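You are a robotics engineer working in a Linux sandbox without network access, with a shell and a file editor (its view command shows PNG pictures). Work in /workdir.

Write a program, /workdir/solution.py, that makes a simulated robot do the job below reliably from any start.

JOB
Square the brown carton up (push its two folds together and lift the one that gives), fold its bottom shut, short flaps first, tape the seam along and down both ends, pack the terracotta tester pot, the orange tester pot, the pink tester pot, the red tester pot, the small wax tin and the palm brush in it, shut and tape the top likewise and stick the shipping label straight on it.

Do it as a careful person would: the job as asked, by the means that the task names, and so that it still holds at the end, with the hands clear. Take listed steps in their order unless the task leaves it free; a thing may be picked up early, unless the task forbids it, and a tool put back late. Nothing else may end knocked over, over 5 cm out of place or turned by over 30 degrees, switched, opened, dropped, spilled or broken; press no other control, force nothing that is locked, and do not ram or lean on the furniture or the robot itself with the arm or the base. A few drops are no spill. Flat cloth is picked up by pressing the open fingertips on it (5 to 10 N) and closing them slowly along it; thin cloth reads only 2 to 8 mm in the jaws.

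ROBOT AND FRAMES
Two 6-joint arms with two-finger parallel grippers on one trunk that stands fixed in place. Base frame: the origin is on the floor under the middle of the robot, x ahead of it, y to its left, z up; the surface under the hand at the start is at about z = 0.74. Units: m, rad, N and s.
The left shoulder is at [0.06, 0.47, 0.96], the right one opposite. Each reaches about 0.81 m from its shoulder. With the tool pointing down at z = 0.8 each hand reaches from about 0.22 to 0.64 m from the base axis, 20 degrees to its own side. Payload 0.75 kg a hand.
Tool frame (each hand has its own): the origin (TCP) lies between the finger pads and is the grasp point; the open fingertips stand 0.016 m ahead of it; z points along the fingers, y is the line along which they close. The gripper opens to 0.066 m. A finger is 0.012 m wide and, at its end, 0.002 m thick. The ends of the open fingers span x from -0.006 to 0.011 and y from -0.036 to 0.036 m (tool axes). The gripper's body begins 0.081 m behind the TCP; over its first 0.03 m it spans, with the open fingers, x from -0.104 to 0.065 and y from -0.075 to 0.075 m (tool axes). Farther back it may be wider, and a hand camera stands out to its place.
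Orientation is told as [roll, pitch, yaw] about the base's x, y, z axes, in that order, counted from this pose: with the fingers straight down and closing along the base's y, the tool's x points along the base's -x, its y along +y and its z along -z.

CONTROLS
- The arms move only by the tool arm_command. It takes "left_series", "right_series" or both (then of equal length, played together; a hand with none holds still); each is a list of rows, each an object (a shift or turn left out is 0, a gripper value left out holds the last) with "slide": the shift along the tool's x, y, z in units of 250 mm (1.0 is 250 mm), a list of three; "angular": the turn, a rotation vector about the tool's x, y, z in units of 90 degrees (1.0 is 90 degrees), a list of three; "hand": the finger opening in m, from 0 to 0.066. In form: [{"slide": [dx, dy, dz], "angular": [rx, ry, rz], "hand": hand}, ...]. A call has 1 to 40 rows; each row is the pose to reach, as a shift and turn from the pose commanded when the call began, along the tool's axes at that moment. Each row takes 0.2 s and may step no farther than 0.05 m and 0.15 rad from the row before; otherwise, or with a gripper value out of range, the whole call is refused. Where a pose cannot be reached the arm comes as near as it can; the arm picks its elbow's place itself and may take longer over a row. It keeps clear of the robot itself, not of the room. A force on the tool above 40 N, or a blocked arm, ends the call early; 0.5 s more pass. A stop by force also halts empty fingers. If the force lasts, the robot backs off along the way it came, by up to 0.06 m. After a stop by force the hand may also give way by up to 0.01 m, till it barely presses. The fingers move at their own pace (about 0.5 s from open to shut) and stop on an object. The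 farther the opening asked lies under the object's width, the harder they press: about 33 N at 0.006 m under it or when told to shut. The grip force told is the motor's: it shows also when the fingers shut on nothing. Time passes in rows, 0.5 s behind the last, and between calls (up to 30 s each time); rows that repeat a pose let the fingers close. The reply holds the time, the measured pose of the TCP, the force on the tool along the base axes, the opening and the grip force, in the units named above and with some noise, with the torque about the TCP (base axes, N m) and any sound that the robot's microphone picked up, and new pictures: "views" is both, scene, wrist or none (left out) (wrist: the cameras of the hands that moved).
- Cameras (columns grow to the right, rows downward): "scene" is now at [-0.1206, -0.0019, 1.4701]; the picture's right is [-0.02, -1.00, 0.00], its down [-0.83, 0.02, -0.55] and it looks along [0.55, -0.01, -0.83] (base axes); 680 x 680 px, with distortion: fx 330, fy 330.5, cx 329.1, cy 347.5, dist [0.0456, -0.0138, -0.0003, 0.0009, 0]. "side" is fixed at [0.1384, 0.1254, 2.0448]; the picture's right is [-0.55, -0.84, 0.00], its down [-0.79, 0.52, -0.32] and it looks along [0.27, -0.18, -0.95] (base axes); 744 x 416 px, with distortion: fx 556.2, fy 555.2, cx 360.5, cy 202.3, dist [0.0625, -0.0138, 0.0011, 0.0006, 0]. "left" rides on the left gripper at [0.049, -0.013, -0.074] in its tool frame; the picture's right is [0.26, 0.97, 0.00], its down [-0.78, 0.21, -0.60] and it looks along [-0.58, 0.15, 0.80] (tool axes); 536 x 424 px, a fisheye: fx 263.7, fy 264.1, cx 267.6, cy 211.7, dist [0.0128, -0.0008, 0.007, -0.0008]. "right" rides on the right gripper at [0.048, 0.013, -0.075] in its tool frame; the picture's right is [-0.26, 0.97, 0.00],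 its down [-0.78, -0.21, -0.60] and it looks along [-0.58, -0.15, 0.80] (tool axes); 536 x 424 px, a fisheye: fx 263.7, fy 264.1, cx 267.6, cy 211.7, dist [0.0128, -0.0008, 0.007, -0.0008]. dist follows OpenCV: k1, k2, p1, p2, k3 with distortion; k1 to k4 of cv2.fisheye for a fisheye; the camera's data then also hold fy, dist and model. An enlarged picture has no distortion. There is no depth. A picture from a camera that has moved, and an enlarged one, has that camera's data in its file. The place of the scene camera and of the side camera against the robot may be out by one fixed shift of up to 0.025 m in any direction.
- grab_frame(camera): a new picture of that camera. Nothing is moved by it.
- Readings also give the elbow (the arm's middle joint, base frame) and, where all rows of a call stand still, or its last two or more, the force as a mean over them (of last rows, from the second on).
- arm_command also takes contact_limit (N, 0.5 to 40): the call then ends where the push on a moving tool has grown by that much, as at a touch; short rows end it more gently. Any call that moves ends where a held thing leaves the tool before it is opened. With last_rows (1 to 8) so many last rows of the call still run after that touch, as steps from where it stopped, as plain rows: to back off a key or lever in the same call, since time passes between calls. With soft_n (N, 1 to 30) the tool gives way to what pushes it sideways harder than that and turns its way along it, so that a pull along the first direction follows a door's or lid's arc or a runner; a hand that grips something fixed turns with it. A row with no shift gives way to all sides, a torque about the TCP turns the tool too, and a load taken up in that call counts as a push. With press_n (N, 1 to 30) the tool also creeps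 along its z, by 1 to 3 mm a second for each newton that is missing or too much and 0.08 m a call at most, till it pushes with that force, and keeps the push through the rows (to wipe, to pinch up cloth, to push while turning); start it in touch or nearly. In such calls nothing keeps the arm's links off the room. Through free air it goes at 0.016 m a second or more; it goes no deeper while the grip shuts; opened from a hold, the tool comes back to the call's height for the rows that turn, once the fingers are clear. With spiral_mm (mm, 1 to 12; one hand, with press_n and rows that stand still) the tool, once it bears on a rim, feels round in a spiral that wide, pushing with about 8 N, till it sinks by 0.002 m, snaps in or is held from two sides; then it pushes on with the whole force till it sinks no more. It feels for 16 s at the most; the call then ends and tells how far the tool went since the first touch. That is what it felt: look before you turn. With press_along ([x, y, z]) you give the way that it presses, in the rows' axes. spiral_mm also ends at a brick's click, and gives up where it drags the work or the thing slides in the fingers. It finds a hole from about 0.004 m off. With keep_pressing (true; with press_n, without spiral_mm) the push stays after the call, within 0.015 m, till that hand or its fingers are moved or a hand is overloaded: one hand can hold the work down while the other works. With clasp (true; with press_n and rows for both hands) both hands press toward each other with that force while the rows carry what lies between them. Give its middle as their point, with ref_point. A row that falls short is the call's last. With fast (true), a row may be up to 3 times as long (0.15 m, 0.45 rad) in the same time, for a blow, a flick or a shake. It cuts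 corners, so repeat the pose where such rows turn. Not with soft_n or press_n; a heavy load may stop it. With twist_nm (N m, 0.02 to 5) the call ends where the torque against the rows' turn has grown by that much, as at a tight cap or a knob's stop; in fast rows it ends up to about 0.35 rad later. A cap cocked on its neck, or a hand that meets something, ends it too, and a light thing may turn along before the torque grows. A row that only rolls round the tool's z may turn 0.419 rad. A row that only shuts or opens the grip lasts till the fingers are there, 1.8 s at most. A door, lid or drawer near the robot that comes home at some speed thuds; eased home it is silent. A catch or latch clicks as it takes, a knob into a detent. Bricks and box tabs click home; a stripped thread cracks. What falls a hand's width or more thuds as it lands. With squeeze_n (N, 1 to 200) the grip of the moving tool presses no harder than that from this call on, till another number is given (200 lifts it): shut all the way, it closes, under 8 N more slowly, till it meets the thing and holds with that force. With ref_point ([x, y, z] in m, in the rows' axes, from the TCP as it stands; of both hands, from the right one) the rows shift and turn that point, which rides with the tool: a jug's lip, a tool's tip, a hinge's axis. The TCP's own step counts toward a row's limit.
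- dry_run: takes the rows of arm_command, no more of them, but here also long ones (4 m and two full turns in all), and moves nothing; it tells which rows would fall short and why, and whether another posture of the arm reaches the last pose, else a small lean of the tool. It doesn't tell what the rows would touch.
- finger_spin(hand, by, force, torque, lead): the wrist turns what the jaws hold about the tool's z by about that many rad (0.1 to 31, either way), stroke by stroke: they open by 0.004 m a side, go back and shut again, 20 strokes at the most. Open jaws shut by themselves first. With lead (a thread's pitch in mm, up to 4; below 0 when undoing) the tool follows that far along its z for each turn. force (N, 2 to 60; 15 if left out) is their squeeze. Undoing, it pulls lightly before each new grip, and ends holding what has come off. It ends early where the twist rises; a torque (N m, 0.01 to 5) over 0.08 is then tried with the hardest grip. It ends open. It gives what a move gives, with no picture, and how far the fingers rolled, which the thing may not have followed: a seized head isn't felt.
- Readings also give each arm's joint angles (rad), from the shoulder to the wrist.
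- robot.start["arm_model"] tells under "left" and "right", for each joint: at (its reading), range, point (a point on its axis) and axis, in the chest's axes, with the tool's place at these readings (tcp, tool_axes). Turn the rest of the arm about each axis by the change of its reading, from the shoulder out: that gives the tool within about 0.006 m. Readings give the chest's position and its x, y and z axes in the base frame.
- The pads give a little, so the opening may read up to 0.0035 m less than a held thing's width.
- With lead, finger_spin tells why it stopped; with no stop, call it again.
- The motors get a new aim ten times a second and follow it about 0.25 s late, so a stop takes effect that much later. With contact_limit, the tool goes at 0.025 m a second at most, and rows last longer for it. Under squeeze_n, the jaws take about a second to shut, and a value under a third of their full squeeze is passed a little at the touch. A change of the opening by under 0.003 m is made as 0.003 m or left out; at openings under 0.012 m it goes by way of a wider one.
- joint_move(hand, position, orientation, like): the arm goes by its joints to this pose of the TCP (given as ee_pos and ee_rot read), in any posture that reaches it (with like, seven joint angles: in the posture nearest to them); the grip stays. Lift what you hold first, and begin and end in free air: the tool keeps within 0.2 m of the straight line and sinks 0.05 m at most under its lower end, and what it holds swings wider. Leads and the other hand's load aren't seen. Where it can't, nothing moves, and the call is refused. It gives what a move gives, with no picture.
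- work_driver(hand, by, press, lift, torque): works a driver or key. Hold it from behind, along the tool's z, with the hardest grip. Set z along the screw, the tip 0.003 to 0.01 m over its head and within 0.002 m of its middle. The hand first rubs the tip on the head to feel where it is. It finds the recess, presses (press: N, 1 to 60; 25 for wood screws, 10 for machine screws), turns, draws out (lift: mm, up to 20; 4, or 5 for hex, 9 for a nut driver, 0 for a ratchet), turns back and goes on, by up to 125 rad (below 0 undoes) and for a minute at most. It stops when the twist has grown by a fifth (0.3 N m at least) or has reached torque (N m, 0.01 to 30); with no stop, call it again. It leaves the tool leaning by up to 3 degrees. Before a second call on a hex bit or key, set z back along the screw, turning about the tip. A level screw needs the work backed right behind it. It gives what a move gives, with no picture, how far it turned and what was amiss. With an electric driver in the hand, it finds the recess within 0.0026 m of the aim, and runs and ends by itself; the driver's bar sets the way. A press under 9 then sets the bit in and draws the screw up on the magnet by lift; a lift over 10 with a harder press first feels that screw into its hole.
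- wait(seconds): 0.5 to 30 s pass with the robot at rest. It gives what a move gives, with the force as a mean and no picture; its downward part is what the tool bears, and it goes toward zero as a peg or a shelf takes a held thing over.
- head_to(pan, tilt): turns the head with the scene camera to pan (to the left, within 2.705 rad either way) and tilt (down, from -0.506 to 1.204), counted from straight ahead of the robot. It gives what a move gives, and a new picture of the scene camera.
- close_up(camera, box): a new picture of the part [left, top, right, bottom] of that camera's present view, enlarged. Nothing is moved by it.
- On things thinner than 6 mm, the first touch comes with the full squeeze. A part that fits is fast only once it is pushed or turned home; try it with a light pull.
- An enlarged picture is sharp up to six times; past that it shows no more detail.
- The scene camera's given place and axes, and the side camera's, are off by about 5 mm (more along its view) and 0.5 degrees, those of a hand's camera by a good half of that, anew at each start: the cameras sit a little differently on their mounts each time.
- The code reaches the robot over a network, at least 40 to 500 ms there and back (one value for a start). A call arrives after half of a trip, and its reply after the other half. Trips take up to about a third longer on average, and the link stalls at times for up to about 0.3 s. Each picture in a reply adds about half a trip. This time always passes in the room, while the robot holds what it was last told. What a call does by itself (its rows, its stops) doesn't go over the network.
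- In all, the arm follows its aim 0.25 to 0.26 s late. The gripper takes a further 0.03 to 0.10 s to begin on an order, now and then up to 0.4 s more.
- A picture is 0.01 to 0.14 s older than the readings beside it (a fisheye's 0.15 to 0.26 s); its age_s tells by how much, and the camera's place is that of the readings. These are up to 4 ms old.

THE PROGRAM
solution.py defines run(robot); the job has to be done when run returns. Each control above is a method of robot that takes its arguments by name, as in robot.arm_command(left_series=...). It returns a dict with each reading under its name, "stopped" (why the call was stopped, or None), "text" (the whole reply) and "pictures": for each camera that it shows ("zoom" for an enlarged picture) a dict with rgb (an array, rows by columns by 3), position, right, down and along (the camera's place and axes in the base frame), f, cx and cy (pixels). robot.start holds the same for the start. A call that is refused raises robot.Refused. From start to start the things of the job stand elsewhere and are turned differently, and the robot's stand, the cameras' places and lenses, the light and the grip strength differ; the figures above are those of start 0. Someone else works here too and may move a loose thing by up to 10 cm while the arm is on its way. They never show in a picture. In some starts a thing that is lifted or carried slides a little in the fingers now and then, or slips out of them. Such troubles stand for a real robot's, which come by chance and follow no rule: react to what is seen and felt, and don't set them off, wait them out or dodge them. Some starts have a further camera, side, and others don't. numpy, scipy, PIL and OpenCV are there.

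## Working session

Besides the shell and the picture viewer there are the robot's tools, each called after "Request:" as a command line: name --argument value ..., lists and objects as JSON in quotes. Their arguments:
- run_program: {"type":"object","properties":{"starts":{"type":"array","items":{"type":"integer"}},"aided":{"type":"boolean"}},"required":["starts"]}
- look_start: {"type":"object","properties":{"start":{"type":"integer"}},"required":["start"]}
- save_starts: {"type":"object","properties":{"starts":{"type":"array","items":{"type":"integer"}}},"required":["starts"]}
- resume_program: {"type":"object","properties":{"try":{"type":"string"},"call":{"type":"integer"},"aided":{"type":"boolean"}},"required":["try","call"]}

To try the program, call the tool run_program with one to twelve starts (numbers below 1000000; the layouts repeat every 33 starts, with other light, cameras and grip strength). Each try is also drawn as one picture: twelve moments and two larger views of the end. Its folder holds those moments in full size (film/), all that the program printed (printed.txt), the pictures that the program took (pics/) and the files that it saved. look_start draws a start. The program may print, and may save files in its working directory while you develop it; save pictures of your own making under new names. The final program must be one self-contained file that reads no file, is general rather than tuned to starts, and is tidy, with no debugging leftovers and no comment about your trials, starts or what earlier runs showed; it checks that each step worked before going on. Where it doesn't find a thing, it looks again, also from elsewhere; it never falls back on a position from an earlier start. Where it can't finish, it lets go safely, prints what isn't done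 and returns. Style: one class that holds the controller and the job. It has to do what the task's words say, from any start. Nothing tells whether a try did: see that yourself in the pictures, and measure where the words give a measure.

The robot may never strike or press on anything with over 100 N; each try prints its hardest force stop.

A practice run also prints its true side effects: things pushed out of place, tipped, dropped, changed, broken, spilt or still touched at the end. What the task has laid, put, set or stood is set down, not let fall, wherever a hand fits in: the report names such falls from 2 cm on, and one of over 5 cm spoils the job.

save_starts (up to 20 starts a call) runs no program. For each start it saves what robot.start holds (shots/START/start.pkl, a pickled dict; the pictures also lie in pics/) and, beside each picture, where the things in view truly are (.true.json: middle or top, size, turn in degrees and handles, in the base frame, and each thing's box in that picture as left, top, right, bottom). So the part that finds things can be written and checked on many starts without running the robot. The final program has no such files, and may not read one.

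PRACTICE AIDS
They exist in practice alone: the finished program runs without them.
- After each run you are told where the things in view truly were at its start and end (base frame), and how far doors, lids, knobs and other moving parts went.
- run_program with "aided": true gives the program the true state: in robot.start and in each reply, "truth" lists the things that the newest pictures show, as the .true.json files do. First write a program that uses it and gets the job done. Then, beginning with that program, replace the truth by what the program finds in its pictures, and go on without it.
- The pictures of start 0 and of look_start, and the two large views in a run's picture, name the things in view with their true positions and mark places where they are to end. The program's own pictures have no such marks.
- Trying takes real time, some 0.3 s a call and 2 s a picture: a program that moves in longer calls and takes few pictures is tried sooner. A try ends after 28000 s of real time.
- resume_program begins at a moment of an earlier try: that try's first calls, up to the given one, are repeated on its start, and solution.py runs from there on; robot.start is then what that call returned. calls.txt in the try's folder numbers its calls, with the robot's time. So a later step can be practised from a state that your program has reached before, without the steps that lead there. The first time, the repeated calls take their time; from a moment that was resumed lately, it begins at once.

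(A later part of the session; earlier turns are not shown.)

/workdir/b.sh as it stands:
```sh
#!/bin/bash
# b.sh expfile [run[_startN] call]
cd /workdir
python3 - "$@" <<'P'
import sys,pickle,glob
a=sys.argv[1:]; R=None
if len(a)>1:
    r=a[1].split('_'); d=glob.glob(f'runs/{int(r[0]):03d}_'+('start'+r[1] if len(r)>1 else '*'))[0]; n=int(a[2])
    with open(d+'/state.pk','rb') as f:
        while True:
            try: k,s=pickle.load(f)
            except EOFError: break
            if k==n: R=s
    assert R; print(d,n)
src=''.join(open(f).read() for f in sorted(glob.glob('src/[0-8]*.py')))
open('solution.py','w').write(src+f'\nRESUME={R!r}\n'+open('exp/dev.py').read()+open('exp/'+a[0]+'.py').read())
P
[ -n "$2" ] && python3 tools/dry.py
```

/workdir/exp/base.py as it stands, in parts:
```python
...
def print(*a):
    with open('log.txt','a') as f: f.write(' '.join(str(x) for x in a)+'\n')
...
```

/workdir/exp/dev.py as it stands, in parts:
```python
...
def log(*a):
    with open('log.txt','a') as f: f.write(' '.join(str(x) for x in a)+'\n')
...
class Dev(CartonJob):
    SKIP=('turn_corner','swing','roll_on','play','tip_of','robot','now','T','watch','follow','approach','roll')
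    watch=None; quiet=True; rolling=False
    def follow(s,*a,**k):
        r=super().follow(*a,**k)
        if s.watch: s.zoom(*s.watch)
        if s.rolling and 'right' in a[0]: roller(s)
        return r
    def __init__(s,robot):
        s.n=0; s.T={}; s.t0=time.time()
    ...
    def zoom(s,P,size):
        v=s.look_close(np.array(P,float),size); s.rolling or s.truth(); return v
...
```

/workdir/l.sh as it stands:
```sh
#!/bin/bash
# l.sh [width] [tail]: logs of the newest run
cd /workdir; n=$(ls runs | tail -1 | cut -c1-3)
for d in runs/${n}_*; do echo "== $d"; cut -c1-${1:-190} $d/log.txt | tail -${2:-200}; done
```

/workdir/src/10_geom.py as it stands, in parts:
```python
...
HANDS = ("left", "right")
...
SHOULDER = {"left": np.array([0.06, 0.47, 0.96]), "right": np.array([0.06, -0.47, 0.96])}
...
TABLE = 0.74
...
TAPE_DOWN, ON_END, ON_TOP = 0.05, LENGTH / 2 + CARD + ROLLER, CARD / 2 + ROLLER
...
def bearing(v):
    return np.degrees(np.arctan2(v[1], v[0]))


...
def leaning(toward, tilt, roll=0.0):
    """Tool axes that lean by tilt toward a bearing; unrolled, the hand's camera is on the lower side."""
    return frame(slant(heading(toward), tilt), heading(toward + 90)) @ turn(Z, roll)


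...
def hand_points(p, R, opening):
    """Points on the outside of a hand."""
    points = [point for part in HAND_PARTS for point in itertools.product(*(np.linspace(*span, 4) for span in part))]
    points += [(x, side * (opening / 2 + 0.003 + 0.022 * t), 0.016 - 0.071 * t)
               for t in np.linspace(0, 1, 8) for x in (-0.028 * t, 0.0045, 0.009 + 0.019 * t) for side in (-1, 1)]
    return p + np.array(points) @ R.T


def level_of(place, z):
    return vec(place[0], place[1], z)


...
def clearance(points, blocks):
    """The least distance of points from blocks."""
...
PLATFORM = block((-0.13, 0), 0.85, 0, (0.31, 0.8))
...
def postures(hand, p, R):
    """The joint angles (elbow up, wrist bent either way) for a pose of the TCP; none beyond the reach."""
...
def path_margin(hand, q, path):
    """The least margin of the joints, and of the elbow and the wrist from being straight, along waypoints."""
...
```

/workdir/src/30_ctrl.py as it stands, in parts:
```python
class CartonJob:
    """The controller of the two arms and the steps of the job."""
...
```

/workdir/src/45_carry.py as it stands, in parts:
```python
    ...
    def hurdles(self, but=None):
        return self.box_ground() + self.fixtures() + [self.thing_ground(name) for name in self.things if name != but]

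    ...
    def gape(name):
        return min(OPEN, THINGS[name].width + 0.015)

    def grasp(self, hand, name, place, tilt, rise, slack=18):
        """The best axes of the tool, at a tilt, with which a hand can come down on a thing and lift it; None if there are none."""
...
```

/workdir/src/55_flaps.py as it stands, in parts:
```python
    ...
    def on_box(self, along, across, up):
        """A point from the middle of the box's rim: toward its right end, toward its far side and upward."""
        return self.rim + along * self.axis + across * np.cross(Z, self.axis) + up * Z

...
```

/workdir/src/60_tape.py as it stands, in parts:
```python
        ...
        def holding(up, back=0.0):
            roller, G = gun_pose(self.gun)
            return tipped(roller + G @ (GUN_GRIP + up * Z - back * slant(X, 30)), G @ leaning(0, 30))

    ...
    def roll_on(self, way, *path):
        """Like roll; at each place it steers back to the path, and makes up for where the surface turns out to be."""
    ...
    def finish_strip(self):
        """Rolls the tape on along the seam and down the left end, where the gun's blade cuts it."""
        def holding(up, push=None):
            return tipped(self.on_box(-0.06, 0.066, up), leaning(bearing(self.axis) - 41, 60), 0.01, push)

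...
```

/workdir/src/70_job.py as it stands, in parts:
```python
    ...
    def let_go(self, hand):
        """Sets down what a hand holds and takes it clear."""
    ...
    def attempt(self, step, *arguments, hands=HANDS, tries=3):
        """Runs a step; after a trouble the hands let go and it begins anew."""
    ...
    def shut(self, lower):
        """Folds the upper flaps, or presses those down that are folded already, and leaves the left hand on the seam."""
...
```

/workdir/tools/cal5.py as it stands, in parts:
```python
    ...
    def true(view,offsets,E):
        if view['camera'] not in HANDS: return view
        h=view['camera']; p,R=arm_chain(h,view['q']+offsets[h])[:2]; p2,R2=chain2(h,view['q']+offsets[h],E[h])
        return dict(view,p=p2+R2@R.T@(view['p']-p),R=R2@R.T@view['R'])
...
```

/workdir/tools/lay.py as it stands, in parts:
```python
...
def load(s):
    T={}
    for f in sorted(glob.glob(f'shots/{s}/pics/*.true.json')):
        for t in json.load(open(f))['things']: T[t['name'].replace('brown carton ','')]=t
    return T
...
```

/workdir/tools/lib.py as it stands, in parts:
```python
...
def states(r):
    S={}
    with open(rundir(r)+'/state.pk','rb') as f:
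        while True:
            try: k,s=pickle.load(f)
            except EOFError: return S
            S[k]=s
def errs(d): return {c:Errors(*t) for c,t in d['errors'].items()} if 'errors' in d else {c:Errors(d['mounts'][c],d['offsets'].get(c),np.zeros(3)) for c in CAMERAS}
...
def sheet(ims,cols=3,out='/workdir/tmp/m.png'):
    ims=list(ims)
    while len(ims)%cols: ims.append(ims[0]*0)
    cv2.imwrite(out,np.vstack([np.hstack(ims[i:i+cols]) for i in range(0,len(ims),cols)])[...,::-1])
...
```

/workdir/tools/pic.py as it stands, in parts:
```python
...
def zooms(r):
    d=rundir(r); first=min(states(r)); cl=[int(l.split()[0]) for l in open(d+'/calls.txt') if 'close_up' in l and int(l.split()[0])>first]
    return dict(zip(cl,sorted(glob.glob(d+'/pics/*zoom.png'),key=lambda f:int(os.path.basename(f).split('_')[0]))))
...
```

View /workdir/tmp/m.png

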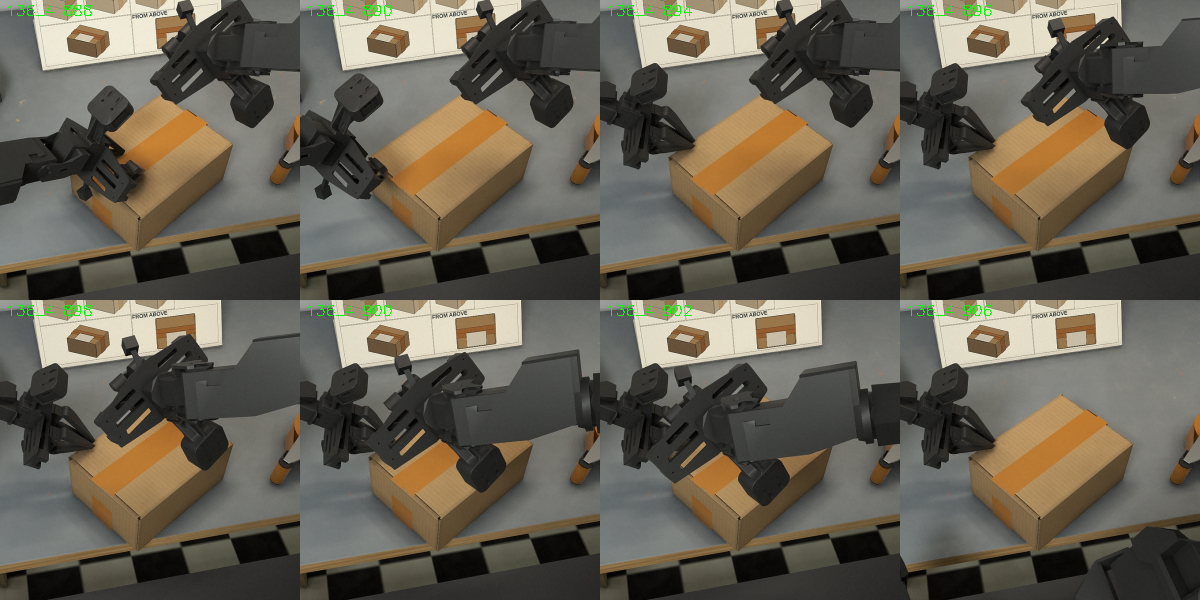

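```bash
cd /workdir && cat > exp/e91.py <<'E'
def script(b):
    b.let_go('right'); b.shut(90)
    r=b.measure_gun
    def mg():
        r(); b.rolling=True; b.watch=(b.on_box(0,0,.0),.5)
    b.measure_gun=mg
    b.attempt(b.begin_taping,hands=['right'],tries=4)
    b.finish_strip(); b.watch=None; b.rolling=False
    b.zoom(b.rim,.36)
E
sed -i "s/SKIP=('turn_corner',/SKIP=('measure_gun','turn_corner',/" exp/dev.py; ./b.sh e91 128_4 794
```

```text
runs/128_start4 794
DRY #819: hands 18 mm apart [('left', [0, 20, 16]), ('right', [-9, 42, -6])]
DRY #820: hands 18 mm apart [('left', [0, 22, 16]), ('right', [-12, 52, -36])]
DRY #831: hands 29 mm apart [('left', [-15, 25, -21]), ('right', [64, 27, -68])]
DRY #833: hands 30 mm apart [('left', [-113, 21, -100]), ('right', [64, 27, -98])]
DRY t=191 ok
```

Request:
resume_program --try "128_start4" --call 794 --aided true

```text
start 4: the program ran to its end; ended at 1714 s after 121 calls; force stops 0; side effects: kit gun is still touched; picture: runs/137_start4/film.png
truly, at the start (base frame, m): terracotta tester pot middle [0.456, 0.105, 0.766], turned -129.0 degrees; brown carton inside top [0.481, -0.133, 0.823], turned -130.0 degrees; orange tester pot middle [0.364, 0.097, 0.766], turned 123.0 degrees; pink tester pot middle [0.471, 0.18, 0.766], turned 92.0 degrees; red tester pot middle [0.384, 0.18, 0.766], turned 179.0 degrees; small wax tin middle [0.573, 0.18, 0.754], turned 83.0 degrees; palm brush middle [0.558, 0.081, 0.771], turned -86.0 degrees; shipping label middle [0.672, 0.127, 0.815], turned -72.0 degrees; brown carton back bottom flap middle [0.343, -0.226, 0.751], turned to 0.0 degrees (shut 90.0, open 0.0); brown carton right bottom flap middle [0.327, -0.252, 0.745], turned to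 -0.0 degrees (shut 90.0, open 0.0); brown carton front bottom flap middle [0.445, -0.103, 0.742], turned to 0.0 degrees (shut 90.0, open 0.0); brown carton left bottom flap middle [0.467, -0.082, 0.748], turned to 0.0 degrees (shut 90.0, open 0.0); brown carton back wall middle [0.414, -0.285, 0.751], turned to 178.0 degrees (shut 90.0, open 0.0); brown carton left wall middle [0.535, -0.138, 0.748], turned to 2.0 degrees (shut 90.0, open 0.0); brown carton back top flap middle [0.484, -0.343, 0.751], turned to 0.0 degrees (shut 90.0, open 0.0); brown carton front top flap middle [0.586, -0.22, 0.742], turned to 0.0 degrees (shut 90.0, open 0.0)
truly, at the end (base frame, m): brown carton middle [0.467, -0.144, 0.792], turned -58.0 degrees; palm brush middle [0.33, -0.159, 0.778], turned 29.0 degrees; shipping label middle [0.672, 0.127, 0.815], turned -72.0 degrees; red tape gun middle [0.415, -0.208, 1.071], turned -63.0 degrees; brown carton front top flap middle [0.432, -0.165, 0.843], turned to 90.3 degrees (shut 90.0, open 0.0); brown carton back top flap middle [0.364, -0.211, 0.843], turned to 90.2 degrees (shut 90.0, open 0.0); brown carton left top flap middle [0.362, -0.127, 0.839], turned to 90.0 degrees (shut 90.0, open 0.0); brown carton right top flap middle [0.435, -0.249, 0.839], turned to 90.0 degrees (shut 90.0, open 0.0); brown carton back wall middle [0.33, -0.233, 0.792], turned to 91.3 degrees (shut 90.0, open 0.0); brown carton left wall middle [0.34, -0.093, 0.792], turned to 88.7 degrees (shut 90.0, open 0.0); brown carton right wall middle [0.457, -0.283, 0.792], turned to 88.7 degrees (shut 90.0, open 0.0); brown carton front bottom flap middle [0.432, -0.165, 0.742], turned to 90.0 degrees (shut 90.0, open 0.0)
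truly, parts that move: brown carton back bottom flap turns from 90 (shut) to 0 (open) degrees: 0 at the start, 0 to 0 on the way, 0 at the end; brown carton right bottom flap turns from 90 (shut) to 0 (open) degrees: -0 at the start, -0 to -0 on the way, -0 at the end; brown carton front bottom flap turns from 90 (shut) to 0 (open) degrees: 0 at the start, 0 to 90 on the way, 90 at the end; brown carton left bottom flap turns from 90 (shut) to 0 (open) degrees: 0 at the start, 0 to 0 on the way, 0 at the end; brown carton back wall turns from 90 (shut) to 0 (open) degrees: 178 at the start, 91.3 to 178 on the way, 91.3 at the end; brown carton left wall turns from 90 (shut) to 0 (open) degrees: 2 at the start, 2 to 88.7 on the way, 88.7 at the end; brown carton back top flap turns from 90 (shut) to 0 (open) degrees: 0 at the start, 0 to 90.3 on the way, 90.2 at the end; brown carton front top flap turns from 90 (shut) to 0 (open) degrees: 0 at the start, 0 to 90.3 on the way, 90.3 at the end
```

```bash
cd /workdir && ./l.sh 130 50 | grep -v "leans\|@" | sed 's/ax .* lean/lean/'
```

```text
== runs/137_start4
#794 t=1514 real=0 > let_go right
#798 t=1525 real=9 > put_gun_back
  #818 box [ 0.396 -0.189  0.843] -58.5 q 78/16 78/16 79/0 90/0 92/2 skew 1.4 (50, 60) 90 False err 0 -2 0 0.0 n4
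#823 t=1576 real=46 > hold_seam
  #831 box [ 0.397 -0.188  0.843] -58.2 q 89/0 skew -1.5 (90, 90) 90 False err -1 -1 0 0.3 n4
#831 t=1597 real=68 > take_gun
  #834 gun [ 0.505 -0.545  7.348] err -3 -1 -0.7
  #839 confirm [ 2 -2] q 0.67 err [-1 -3]
#844 t=1617 real=99 > start_strip
  hold q 0.84 38.4 [-1 -5 -3]
  #849 [167  12   2] true [166  14   6] lean 53 rot [-1 -1 -1] F [ 9  7 -9] box 1 o21.8
  #851 [137  -2 -60] true [136  -1 -55] lean 52 rot [ 0 -1 -1] F [1 1 0] box 1 o21.8
  #853 [137  -1 -57] true [136   0 -52] lean 52 rot [ 0 -1  0] F [ -1  -1 -10] box 1 o21.8
  #855 [125  -2 -47] true [126  -2 -46] lean 54 rot [-1 -1  1] F [10  5 -9] box 1 o21.8
  #857 [124  -2 -38] true [126  -2 -38] lean 55 rot [-1 -1  1] F [ 2 -2 -8] box 1 o22.1
  #859 [124   0 -27] true [126  -1 -27] lean 56 rot [-1 -1  1] F [ 0 -2 -5] box 1 o22.1 rip
  #861 [124   0  -3] true [126  -1  -4] lean 59 rot [-1 -1  1] F [  4   0 -10] box 1 o22.1 rip
  #863 [121  -2  23] true [118  -2  23] lean 35 rot [-1 -1  0] F [ 7  7 -6] box 1 o21.8
  #866 [107  -3  20] true [104  -3  16] lean -20 rot [0 0 0] F [2 0 0] box 1 o21.8
  #868 [111  -2  24] true [109  -3  21] lean -20 rot [-1 -1  1] F [ 1 -8 -7] box 1 o21.8
  #870 [105   0  17] true [105   0  13] lean -20 rot [-1  0  1] F [0 1 7] box 1 o21.8 rip
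  #872 [97 -2 17] true [95 -2 13] lean -19 rot [ 1 -1  1] F [ 3 -6  0] box 1 o21.8
  #874 [85 -1 17] true [84 -1 13] lean -19 rot [0 0 1] F [ 3 -6  0] box 1 o21.8 rip
  #876 [68 -1 17] true [66 -3 14] lean -19 rot [-1 -1  0] F [ 4 -5  0] box 1 o21.8 rip
#876 t=1658 real=167 > finish_strip
  #884 [19  0 17] true [18 -2 14] lean -19 rot [-1 -1  1] F [ 5 -7  1] box 1 o21.8 rip
  #886 [-29  -1  17] true [-29   0  13] lean -20 rot [1 0 1] F [ 6 -6  1] box 1 o21.8 rip
  #888 [-74  -1  17] true [-76  -3  14] lean -19 rot [-2  0  1] F [ 5 -6  2] box 1 o21.8 rip
  #890 [-103    0   17] true [-107   -2   14] lean -19 rot [-1  0  0] F [ 6 -5  2] box 1 o21.8 rip
  #892 [-137   -3  -14] true [-137   -5  -20] lean -62 rot [0 0 0] F [12 -8 -3] box 1 o21.8
  #894 [-137   -2  -16] true [-137   -3  -22] lean -76 rot [0 0 0] F [15 -8  2] box 1 o21.8
  #896 [-139    0  -13] true [-139   -2  -19] lean -76 rot [0 0 0] F [ 9 -6 -4] box 1 o21.8
  #898 [-124   -1  -21] true [-125   -4  -29] lean -74 rot [0 0 0] F [-18   9  -9] box 1 o21.8
  #900 [-124   -2  -24] true [-126   -4  -33] lean -73 rot [ 0  0 -1] F [-19   8 -10] box 1 o21.8
  #902 [-124   -1  -30] true [-125   -3  -39] lean -71 rot [ 0  0 -1] F [-17   8 -10] box 1 o21.8
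  #904 [-123   -1  -36] true [-125   -2  -44] lean -70 rot [0 0 0] F [-18   7 -10] box 1 o21.8
  #906 [-123   -1  -46] true [-126   -2  -55] lean -66 rot [ 0  0 -1] F [-17   7  -9] box 1 o21.8
  #908 [-120    4  -44] true [-127    1  -51] lean -36 rot [ 0  0 -2] F [-13   6  -7] box 1 o22.1 snap rip snap
  #910 [34  2 82] true [22  3 78] lean -18 rot [ 0  0 -2] F [-4  8 -2] box 1 o22.1
end #915 t=1713 real=243
```

```bash
cd /workdir && python3 - <<'P'
import cv2,glob,os,numpy as np
out=[]
for r in ('134_start4','137_start4','133_start1'):
    f=sorted(glob.glob(f'/workdir/runs/{r}/pics/*zoom.png'),key=lambda f:int(os.path.basename(f).split('_')[0]))[-1]
    im=cv2.imread(f); h=im.shape[0]
    c=im[int(.5*h):int(.98*h),int(.05*h):int(.53*h)]
    out.append(cv2.resize(c,(330,330),interpolation=cv2.INTER_AREA))
cv2.imwrite('/workdir/tmp/m.png',np.hstack(out))
P
```

```text
(no output)
```

View /workdir/tmp/m.png

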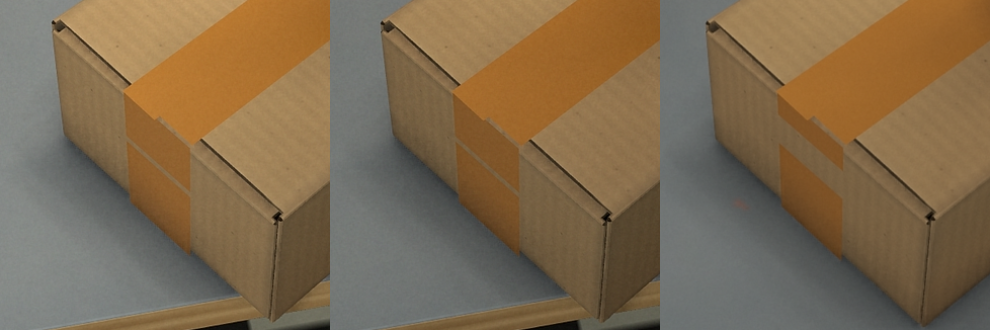

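```bash
cd /workdir && cat > tmp/t.py <<'E'
from tools.lib import *
from tools.pic import zooms
import re
ims=[]
for s in (1,3,13,2,5,10,6,9,12):
    L=open(f'runs/128_start{s}/log.txt').read()
    n=int(re.findall(r'#(\d+) t=\d+ real=\d+ > stick_label',L)[0]); z=zooms(f'128_{s}'); k=max(k for k in z if k<=n)
    im=cv2.imread(z[k])[...,::-1]; h=im.shape[0]
    c=cv2.resize(im[int(.5*h):int(.98*h),int(.05*h):int(.53*h)],(240,240),interpolation=cv2.INTER_AREA); cv2.putText(c,str(s),(5,15),0,.5,(0,255,0)); ims.append(c)
sheet(ims,5)
E
./py tmp/t.py
```

```text
(no output)
```

View /workdir/tmp/m.png

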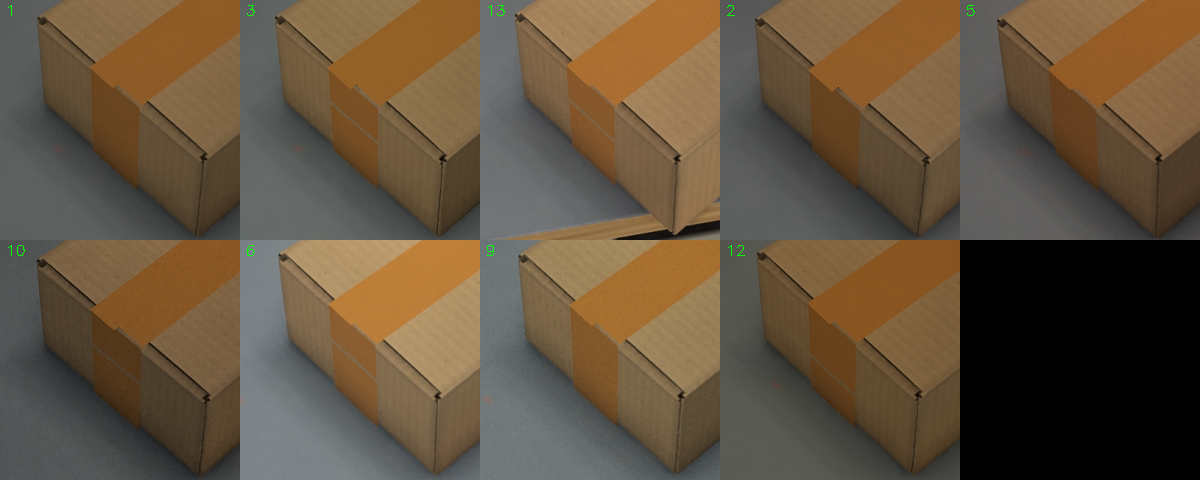

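```bash
cd /workdir && cat > tmp/t.py <<'E'
from tools.lib import *
ims=[]
for s in (1,3,13,2,5,10,6,9,12):
    f=sorted(glob.glob(f'runs/128_start{s}/pics/*_right.png'),key=lambda f:int(os.path.basename(f).split('_')[0]))[-1]
    im=cv2.imread(f)[...,::-1]
    c=cv2.resize(im[90:330,150:390],(240,240),interpolation=cv2.INTER_AREA); cv2.putText(c,str(s),(5,15),0,.5,(0,255,0)); ims.append(c)
sheet(ims,5)
E
./py tmp/t.py
```

```text
(no output)
```

View /workdir/tmp/m.png

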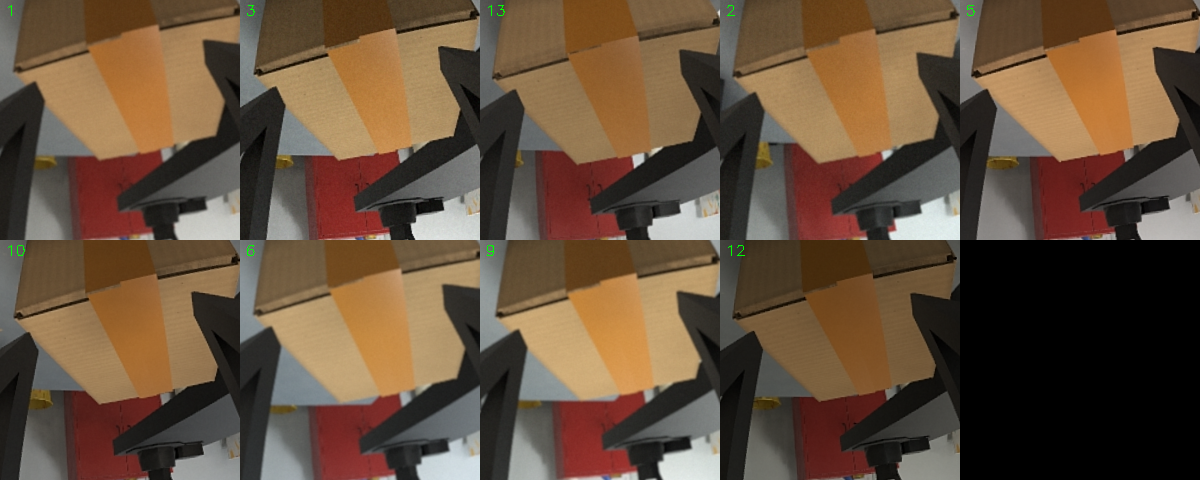

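```bash
cd /workdir && sed -i 's/im\[90:330,150:390\],(240,240)/im[0:160,150:390][::-1,::-1],(240,160)/' tmp/t.py && ./py tmp/t.py
```

```text
(no output)
```

View /workdir/tmp/m.png

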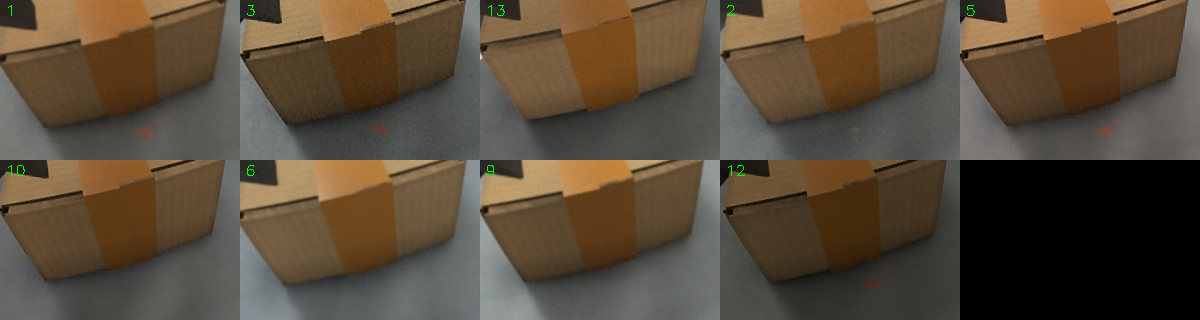

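```bash
cd /workdir && cat > exp/e92.py <<'E'
def script(b):
    r=b.turn_corner
    def tc():
        r(); b.rolling=True; b.watch=(b.on_box(-.08,0,.0),.5); b.heard.clear(); b.hn=0
        b.roll_on(b.axis,*((-ON_END,-.036,l,-f,.5) for l,f in ((-70,2.5),(-73,2.5),(-76,2.5),(-70,2.5),(-70,4.5),(-70,6.5),(-70,9),(-70,2.5))))
    b.turn_corner=tc
    b.finish_strip(); del b.turn_corner; b.watch=None; b.rolling=False
    b.zoom(b.rim,.36)
E
./b.sh e92 128_4 775
```

```text
runs/128_start4 775
DRY t=55 ok
```

Request:
resume_program --try "128_start4" --call 775 --aided true

```text
start 4: the program ran to its end; ended at 1501 s after 19 calls; force stops 0; side effects: kit carton front top is still touched; kit gun is still touched; picture: runs/138_start4/film.png
truly, at the start (base frame, m): terracotta tester pot middle [0.456, 0.105, 0.766], turned -129.0 degrees; brown carton inside top [0.481, -0.133, 0.823], turned -130.0 degrees; orange tester pot middle [0.364, 0.097, 0.766], turned 123.0 degrees; pink tester pot middle [0.471, 0.18, 0.766], turned 92.0 degrees; red tester pot middle [0.384, 0.18, 0.766], turned 179.0 degrees; small wax tin middle [0.573, 0.18, 0.754], turned 83.0 degrees; palm brush middle [0.558, 0.081, 0.771], turned -86.0 degrees; shipping label middle [0.672, 0.127, 0.815], turned -72.0 degrees; brown carton back bottom flap middle [0.343, -0.226, 0.751], turned to 0.0 degrees (shut 90.0, open 0.0); brown carton right bottom flap middle [0.327, -0.252, 0.745], turned to -0.0 degrees (shut 90.0, open 0.0); brown carton front bottom flap middle [0.445, -0.103, 0.742], turned to 0.0 degrees (shut 90.0, open 0.0); brown carton left bottom flap middle [0.467, -0.082, 0.748], turned to 0.0 degrees (shut 90.0, open 0.0); brown carton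 back wall middle [0.414, -0.285, 0.751], turned to 178.0 degrees (shut 90.0, open 0.0); brown carton left wall middle [0.535, -0.138, 0.748], turned to 2.0 degrees (shut 90.0, open 0.0); brown carton back top flap middle [0.484, -0.343, 0.751], turned to 0.0 degrees (shut 90.0, open 0.0); brown carton front top flap middle [0.586, -0.22, 0.742], turned to 0.0 degrees (shut 90.0, open 0.0)
truly, at the end (base frame, m): brown carton middle [0.467, -0.144, 0.792], turned -58.0 degrees; shipping label middle [0.672, 0.127, 0.815], turned -72.0 degrees; red tape gun middle [0.266, 0.02, 0.898], turned -60.0 degrees; brown carton left top flap middle [0.362, -0.128, 0.839], turned to 90.0 degrees (shut 90.0, open 0.0); brown carton front top flap middle [0.433, -0.165, 0.843], turned to 90.3 degrees (shut 90.0, open 0.0); brown carton left wall middle [0.34, -0.093, 0.792], turned to 88.7 degrees (shut 90.0, open 0.0); brown carton back top flap middle [0.364, -0.212, 0.843], turned to 90.2 degrees (shut 90.0, open 0.0); brown carton front bottom flap middle [0.433, -0.166, 0.742], turned to 90.0 degrees (shut 90.0, open 0.0); brown carton right top flap middle [0.435, -0.25, 0.839], turned to 90.0 degrees (shut 90.0, open 0.0); brown carton back wall middle [0.33, -0.233, 0.792], turned to 91.3 degrees (shut 90.0, open 0.0); brown carton right wall middle [0.457, -0.284, 0.792], turned to 88.7 degrees (shut 90.0, open 0.0); label feeder middle [0.696, 0.135, 0.777], turned -72.0 degrees; carton leaflet middle [0.845, -0.238, 0.873], turned -89.0 degrees
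truly, parts that move: brown carton back bottom flap turns from 90 (shut) to 0 (open) degrees: 0 at the start, 0 to 0 on the way, 0 at the end; brown carton right bottom flap turns from 90 (shut) to 0 (open) degrees: -0 at the start, -0 to -0 on the way, -0 at the end; brown carton front bottom flap turns from 90 (shut) to 0 (open) degrees: 0 at the start, 0 to 90 on the way, 90 at the end; brown carton left bottom flap turns from 90 (shut) to 0 (open) degrees: 0 at the start, 0 to 0 on the way, 0 at the end; brown carton back wall turns from 90 (shut) to 0 (open) degrees: 178 at the start, 91.3 to 178 on the way, 91.3 at the end; brown carton left wall turns from 90 (shut) to 0 (open) degrees: 2 at the start, 2 to 88.7 on the way, 88.7 at the end; brown carton back top flap turns from 90 (shut) to 0 (open) degrees: 0 at the start, 0 to 90.3 on the way, 90.2 at the end; brown carton front top flap turns from 90 (shut) to 0 (open) degrees: 0 at the start, 0 to 90.3 on the way, 90.3 at the end
```

```bash
cd /workdir && ./l.sh 130 20 | grep -v "leans\|@"; grep -n "def gun_parts" -A14 src/*.py | cut -c1-200
```

```text
== runs/138_start4
#775 t=1466 real=0 > finish_strip
  #791 [-120   -1  -38] true [-123   -5  -45] ax [0 1] lean -70 rot [0 0 0] F [-17   7 -10] box 2 o21.8 rip
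  #793 [-120    0  -29] true [-124   -4  -38] ax [-1  1] lean -72 rot [ 0  0 -1] F [12 -9  6] box 2 o21.8
   #794 ["right hand out of reach, approached as far as the arm can: row 1 (row 1: the arm would meet the robot's body; short by 0
#794 !! finish_strip: the right hand fell short
line 2065, in run line 2127, in script line 1656, in finish_strip line 2125, in tc line 1598, in roll_on line 1592, in roll line 1
end #794 t=1500 real=50
src/25_fit.py:50:def gun_parts(roller, G):
src/25_fit.py-51-    run = np.array([(x, y, z) for x, y in ((-0.057, 0.082), (-0.011, -0.005)) for z in (-0.024, 0.024)])
src/25_fit.py-52-    return placed([(cuboid((-0.294, -0.169), (0.0245, 0.0445), (-0.016, 0.016)), "red"),
src/25_fit.py-53-                   (np.r_[cylinder(ROLLER, -0.026, 0.026), cuboid((-0.0145,), (0.0245,), (-0.026, 0.026))], "any"), (run, "tape"),
src/25_fit.py-54-                   (cylinder(ROLLER, -0.024, 0.024), "tape"), (cylinder(ROLLER, 0.026, 0.026), "black"),
src/25_fit.py-55-                   (cylinder(0.054, -0.024, 0.024, GUN_ROLL), "tape"), (cylinder(0.038, 0.024, 0.024, GUN_ROLL), "red")], roller, G)
src/25_fit.py-56-
src/25_fit.py-57-
src/25_fit.py-58-def label_parts(middle, yaw):
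src/25_fit.py-59-    return placed([(cuboid(*(np.outer(LABEL, (-0.5, 0.5))), (0,)), "paper")], middle, turn(Z, yaw))
src/25_fit.py-60-
src/25_fit.py-61-
src/25_fit.py-62-def feeder_parts(place):
src/25_fit.py-63-    middle = level_of(place, LABEL_LEVEL)
src/25_fit.py-64-    return placed([(cuboid(*FEEDER), "dark")], middle, turn(Z, place[2])) + label_parts(middle, place[2])
```

```bash
cd /workdir; grep -n "!!\|things\|> pack\|shift_thing" runs/128_start22/log.txt | tail -14 | cut -c1-220; grep -n "^THINGS" -B3 -A8 src/10_geom.py | cut -c1-200; grep -n "def clearance" -A14 src/*.py | cut -c1-200;  grep -n "def hand_points" -A10 src/*.py | cut -c1-200; grep -n "PACKING_TILT" src/10_geom.py; cat tools/dry.py | head -20
```

```text
7:  #68 things ter[654,115]e[-2,-2] pin[448,138]e[-1,-1] red[466,266]e[-1,-2] ora[315,180]e[-1,-1] wax[547,325]e[-1,-3] pal[349,308]e[-1,-2]
63:  #320 things ter[654,115]e[-2,-2] red[466,266]e[-1,-2] ora[315,180]e[-1,-1] wax[547,326]e[-1,-2] pal[349,308]e[-1,-2] pin[408,168]e[-2,-1]
69:  #344 things ter[654,115]e[-2,-2] red[466,266]e[-1,-2] ora[315,180]e[-1,-1] wax[547,326]e[-1,-2] pal[349,308]e[-1,-2] pin[408,168]e[-2,-1]
75:  #368 things ter[654,115]e[-2,-2] red[466,266]e[-1,-2] ora[315,180]e[-1,-1] wax[547,325]e[-1,-3] pal[349,308]e[-1,-2] pin[408,168]e[-2,-1]
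81:  #392 things ter[654,115]e[-2,-2] red[466,266]e[-1,-2] ora[315,180]e[-1,-1] wax[547,326]e[-1,-2] pal[349,308]e[-1,-2] pin[408,168]e[-2,-1]
87:  #416 things ter[654,115]e[-2,-2] red[466,266]e[-1,-2] ora[315,180]e[-1,-1] wax[547,325]e[-1,-3] pal[349,308]e[-1,-2] pin[408,168]e[-2,-1]
93:  #440 things ter[654,115]e[-2,-2] red[466,266]e[-1,-2] ora[315,180]e[-1,-1] wax[547,325]e[-1,-3] pal[349,308]e[-1,-2] pin[408,168]e[-2,-1]
99:  #464 things ter[654,115]e[-2,-2] red[466,266]e[-1,-2] ora[315,180]e[-1,-1] wax[547,326]e[-1,-2] pal[349,308]e[-1,-2] pin[408,168]e[-2,-1]
105:  #488 things ter[654,115]e[-2,-2] red[466,266]e[-1,-2] ora[315,180]e[-1,-1] wax[547,326]e[-1,-2] pal[349,308]e[-1,-2] pin[408,168]e[-2,-1]
62-# The things to pack: width, height, width and level of the grip, and the rings (radius, from, to, colour) that they are made of.
63-POT = Thing(0.045, 0.052, (0.045, 0.043), [(0.021, 0, 0.006, "paint"), (0.021, 0.006, 0.035, "any"), (0.021, 0.035, 0.04, "paint"),
64-                                           (0.0225, 0.04, 0.052, "black"), (0.0162, 0.052, 0.052, "paint")])
65:THINGS = {**dict.fromkeys(PAINTS, POT),
66-          "wax tin": Thing(0.054, 0.028, (0.054, 0.02), [(0.027, 0, 0.028, "any"), (0.0235, 0.028, 0.028, "lid")]),
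67-          "palm brush": Thing(0.04, 0.062, (0.03, 0.036), [(0.02, 0.004, 0.02, "wood"), (0.0145, 0.027, 0.036, "any"),
68-                                                           (0.0165, 0.04, 0.06, "wood")])}
69-LABEL, LABEL_LEVEL, LABEL_ACROSS = np.array([0.114, 0.076]), 0.815, -0.037
70-FEEDER = ((-0.03, 0.085), (-0.058, 0.058), (-0.075, -0.001))
71-
72-# The things' places in the box: along, across, and the way that the hand leans.
73-PLACES = [(0, 0.04, 90), (-0.003, -0.04, -103), (0.06, 0.037, 48), (0.06, -0.037, -48), (-0.06, 0.037, 132), (-0.06, -0.037, -132)]
src/10_geom.py:192:def clearance(points, blocks):
src/10_geom.py-193-    """The least distance of points from blocks."""
src/10_geom.py-194-    least = 1.0
src/10_geom.py-195-    for ground in blocks:
src/10_geom.py-196-        aside, above = beside(points, ground), points[:, 2] - ground[4]
src/10_geom.py-197-        least = min(least, np.where((aside > 0) & (above > 0), np.hypot(aside, above), np.maximum(aside, above)).min())
src/10_geom.py-198-    return least
src/10_geom.py-199-
src/10_geom.py-200-
src/10_geom.py-201-def lift_over(p, R, blocks):
src/10_geom.py-202-    """By how much a hand, with room for a thing in it, has to rise to pass over blocks."""
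src/10_geom.py-203-    points = np.r_[hand_points(p, R, OPEN), p + cylinder(0.03, -0.055, 0)]
src/10_geom.py-204-    return max([0] + [np.max(ground[4] + 0.012 - points[beside(points, ground) < 0.02, 2], initial=0) for ground in blocks])
src/10_geom.py-205-
src/10_geom.py-206-
src/10_geom.py:161:def hand_points(p, R, opening):
src/10_geom.py-162-    """Points on the outside of a hand."""
src/10_geom.py-163-    points = [point for part in HAND_PARTS for point in itertools.product(*(np.linspace(*span, 4) for span in part))]
src/10_geom.py-164-    points += [(x, side * (opening / 2 + 0.003 + 0.022 * t), 0.016 - 0.071 * t)
src/10_geom.py-165-               for t in np.linspace(0, 1, 8) for x in (-0.028 * t, 0.0045, 0.009 + 0.019 * t) for side in (-1, 1)]
src/10_geom.py-166-    return p + np.array(points) @ R.T
src/10_geom.py-167-
src/10_geom.py-168-
src/10_geom.py-169-def level_of(place, z):
src/10_geom.py-170-    return vec(place[0], place[1], z)
src/10_geom.py-171-
74:PACKING_TILT, PAD, FLOOR = 30, np.array([0.0045, 0.0, 0.008]), 0.0075
"""kinematic dry run of solution.py (resume state inside) to catch reach errors and bugs"""
import body,os,sys,pickle,numpy as np
os.makedirs('/workdir/tmp/dry',exist_ok=True); os.chdir('/workdir/tmp/dry')
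for f in os.listdir('.'): os.remove(f)
G={}; exec(compile(open('/workdir/solution.py').read(),'solution.py','exec'),G)
Rot=G['Rotation']; st=pickle.loads(G['RESUME'])
class Mock:
    class Refused(Exception): pass
    def __init__(s):
        s.P=dict(st['sent']); s.q=st.get('q') or {h:G['postures'](h,*s.P[h])[0] for h in s.P}; s.q=dict(s.q); s.o={'left':.066,'right':.066}; s.t=0; s.n=st['n']; s.start=s.reply()
    def reply(s):
        r=dict(stopped=None,text='',time_s=s.t,pictures={})
        for h,(p,R) in s.P.items():
            q=s.q[h]
            if q is None: q=np.zeros(6); print('DRY: no ik',h,p)
            q=q+G['joint_lag'](h,q,np.zeros(6),np.zeros(3),np.zeros(3)); p,R=G['arm_chain'](h,q)[:2]
            r.update({h+'_ee_pos':list(p),h+'_ee_rot':list(Rot.from_matrix(R@G['TOOL_DOWN']).as_euler('xyz')),h+'_joint angles':list(np.insert(q*G['JOINT_SIGN'][h],2,0)),
                h+'_force':[0,0,0],h+'_moment':[0,0,0],h+'_opening':s.o[h],h+'_grasp_force':0})
        return r
    def arm_command(s,**a):
```

```bash
cd /workdir && cat > tmp/t.py <<'E'
from tools.lib import *
d=pickle.loads(states('128_22')[320]); b=CartonJob.__new__(CartonJob); b.__dict__.update(d); b.errors=errs(d)
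print(b.label,b.things['terracotta pot'])
name='terracotta pot'; place=b.things[name]
for hand in HANDS:
  for tilt in (15,30,38,46,55,64):
    best=[]
    others=b.hurdles(name)+[PLATFORM]
    for aside in range(-180,180,6):
        toward=bearing(level_of(place,0)-SHOULDER[hand])+aside
        path=[b.holding(name,place,leaning(toward,tilt),up) for up in (.09,0)]
        reach=min((path_margin(hand,q,path) for q in postures(hand,*path[0])[:1]),default=-1.)
        if reach>0:
            P=hand_points(*path[1],b.gape(name)); best.append((aside,round(reach,2),int(1000*clearance(P,others)),int(1000*(P[:,2].min()-TABLE))))
    print(hand,tilt,sorted(best,key=lambda e:-e[2])[:3],b.grasp(hand,name,place,tilt,.09) is not None)
E
./py tmp/t.py; python3 - <<'P'
import json,glob
# spread of thing places relative to the feeder in all saved starts
for s in range(33):
    T={}
    for f in glob.glob(f'/workdir/shots/{s}/pics/*.true.json'):
        for t in json.load(open(f))['things']: T[t['name']]=t
    if T:
        far=max((t['centre'][0],t['centre'][1],n[:6]) for n,t in T.items() if 'pot' in n and 'tester' in n or 'wax' in n or 'brush' in n and 'palm' in n)
        print(s,far,end='; ')
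P
```

```text
[ 0.637  0.222 -1.393] [0.654 0.115]
left 15 [] False
left 30 [] False
left 38 [(30, np.float64(0.07), -3, 33), (24, np.float64(0.11), -5, 33), (18, np.float64(0.14), -8, 33)] False
left 46 [(42, np.float64(0.01), 6, 34), (36, np.float64(0.08), 0, 34), (30, np.float64(0.13), -5, 34)] False
left 55 [(42, np.float64(0.04), 5, 34), (36, np.float64(0.1), 0, 34), (30, np.float64(0.15), -7, 34)] True
left 64 [(42, np.float64(0.02), 5, 21), (36, np.float64(0.09), -1, 21), (30, np.float64(0.14), -7, 21)] False
right 15 [] False
right 30 [] False
right 38 [] False
right 46 [] False
right 55 [] False
right 64 [] False
0 (0.462, 0.035, 'small '); 1 (0.539, 0.071, 'red te'); 2 (0.59, 0.079, 'small '); 3 (0.534, -0.029, 'palm b'); 4 (0.573, 0.18, 'small '); 5 (0.515, 0.155, 'small '); 6 (0.575, 0.195, 'palm b'); 7 (0.434, 0.146, 'small '); 8 (0.604, -0.041, 'small '); 9 (0.518, 0.104, 'palm b'); 10 (0.604, -0.139, 'red te'); 11 (0.536, 0.181, 'palm b'); 12 (0.504, 0.046, 'palm b'); 13 (0.547, 0.117, 'small '); 14 (0.512, 0.069, 'red te'); 15 (0.554, 0.262, 'small '); 16 (0.584, -0.025, 'palm b'); 17 (0.511, 0.21, 'palm b'); 18 (0.561, 0.282, 'palm b'); 19 (0.498, 0.091, 'small '); 20 (0.605, -0.043, 'pink t'); 21 (0.537, 0.177, 'small '); 22 (0.656, 0.117, 'terrac'); 
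```

```bash
cd /workdir && grep -n "^HAND_PARTS" -A2 src/10_geom.py | cut -c1-220; grep -n "def leaning" -A5 src/10_geom.py; grep -n "def joint_margin" -A5 src/10_geom.py;  grep -n "def path_margin" -A12 src/10_geom.py; cat > tmp/t.py <<'E'
from tools.lib import *
d=pickle.loads(states('128_22')[320]); b=CartonJob.__new__(CartonJob); b.__dict__.update(d); b.errors=errs(d)
name='terracotta pot'; place=b.things[name]; hand='left'
others=b.hurdles(name)+[PLATFORM]
for roll in (0,-15,15,180):
  best=[]
  for tilt in range(30,80,4):
    for aside in range(-60,60,3):
        toward=bearing(level_of(place,0)-SHOULDER[hand])+aside
        path=[b.holding(name,place,leaning(toward,tilt,roll),up) for up in (.09,0)]
        reach=min((path_margin(hand,q,path) for q in postures(hand,*path[0])[:1]),default=-1.)
        if reach>0.03:
            P=hand_points(*path[1],b.gape(name)); c=[clearance(p[None],others) for p in P] if clearance(P,others)>0 else [-1]; k=int(np.argmin(c))
            best.append((round(min(c)*1000,1),tilt,aside,round(float(reach),2),np.round(1000*path[1][1].T@(P[k]-path[1][0])).tolist(),postures(hand,*path[0])[0].round(2).tolist()))
  print(roll,*sorted(best)[::-1][:3],sep='\n')
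E
./py tmp/t.py | sed 's/np.float64//g'
```

```text
34:HAND_PARTS = [((-0.022, 0.022), (-0.075, 0.075), (-0.106, -0.081)), ((-0.113, -0.06), (-0.021, 0.021), (-0.145, -0.1)),
35-              ((0.034, 0.065), (-0.027, 0.027), (-0.098, -0.068)), ((-0.03, 0.03), (-0.03, 0.03), (-0.23, -0.106))]
36-HAND_STRUTS = [((-0.07, -0.02), (-0.015, 0.015), (-0.17, -0.12)), ((-0.025, 0.025), (-0.055, 0.055), (-0.15, -0.1))]
140:def leaning(toward, tilt, roll=0.0):
141-    """Tool axes that lean by tilt toward a bearing; unrolled, the hand's camera is on the lower side."""
142-    return frame(slant(heading(toward), tilt), heading(toward + 90)) @ turn(Z, roll)
143-
144-
145-def tipped(point, R, opening=None, push=None):
303:def joint_margin(q):
304-    """How far (rad) the joints stay from their ends, and the wrist from the arm's own base; negative beyond them."""
305-    if q is None:
306-        return -1.0
307-    wrist = about_y(q[1]) @ (UPPER_ARM + FOREARM * about_y(q[2])[:, 2])
308-    return min(np.min(q - JOINT_RANGE[:, 0]), np.min(JOINT_RANGE[:, 1] - q), q[2] - 0.3, 4 * (np.linalg.norm(wrist) - 0.135))
311:def path_margin(hand, q, path):
312-    """The least margin of the joints, and of the elbow and the wrist from being straight, along waypoints."""
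313-    least = 1.0
314-    for start, end in zip(path[:1] + path, path):
315-        for t in np.linspace(0, 1, int(steps_between(start, end, 0.04, 0.2)) + 2)[1:]:
316-            q = arm_joints(hand, *between(start, end, t), q)
317-            if q is None:
318-                return -1.0
319-            least = min(least, joint_margin(q), q[2] - 0.52, 0.05 + abs(q[4]) / 2)
320-    return least
321-
322-
323-def best_margin(hand, paths):
0
((5.7), 54, 42, 0.04, [4.0, 52.0, -45.0], [-0.73, 1.02, 0.77, 0.95, 0.92, -1.36])
((5.4), 62, 42, 0.03, [4.0, 55.0, -55.0], [-0.75, 1.01, 0.88, 1.2, 0.88, -1.6])
((5.2), 58, 42, 0.04, [4.0, 55.0, -55.0], [-0.74, 1.01, 0.83, 1.07, 0.89, -1.48])
-15
((3.2), 50, 42, 0.03, [-16.0, 46.0, -25.0], [-0.72, 1.04, 0.7, 0.83, 0.96, -1.51])
((2.3), 54, 42, 0.04, [-20.0, 49.0, -35.0], [-0.73, 1.02, 0.78, 0.95, 0.92, -1.63])
((2.0), 62, 42, 0.03, [-20.0, 49.0, -35.0], [-0.75, 1.0, 0.89, 1.2, 0.88, -1.86])
15
((1.8), 58, 42, 0.03, [28.0, 55.0, -55.0], [-0.74, 1.02, 0.82, 1.07, 0.9, -1.21])
((1.4), 54, 42, 0.03, [28.0, 55.0, -55.0], [-0.73, 1.03, 0.76, 0.94, 0.93, -1.1])
(-1000, 78, 33, 0.04, [-22.0, -75.0, -106.0], [-0.75, 0.97, 1.17, 1.84, 0.8, -1.9])
180
((5.7), 54, 42, 0.04, [4.0, -52.0, -45.0], [-0.74, 1.02, 0.81, 0.97, 0.91, 1.74])
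((5.6), 50, 42, 0.03, [5.0, -52.0, -45.0], [-0.73, 1.03, 0.74, 0.85, 0.95, 1.85])
((5.2), 58, 42, 0.03, [4.0, -55.0, -55.0], [-0.75, 1.01, 0.87, 1.09, 0.88, 1.63])
```

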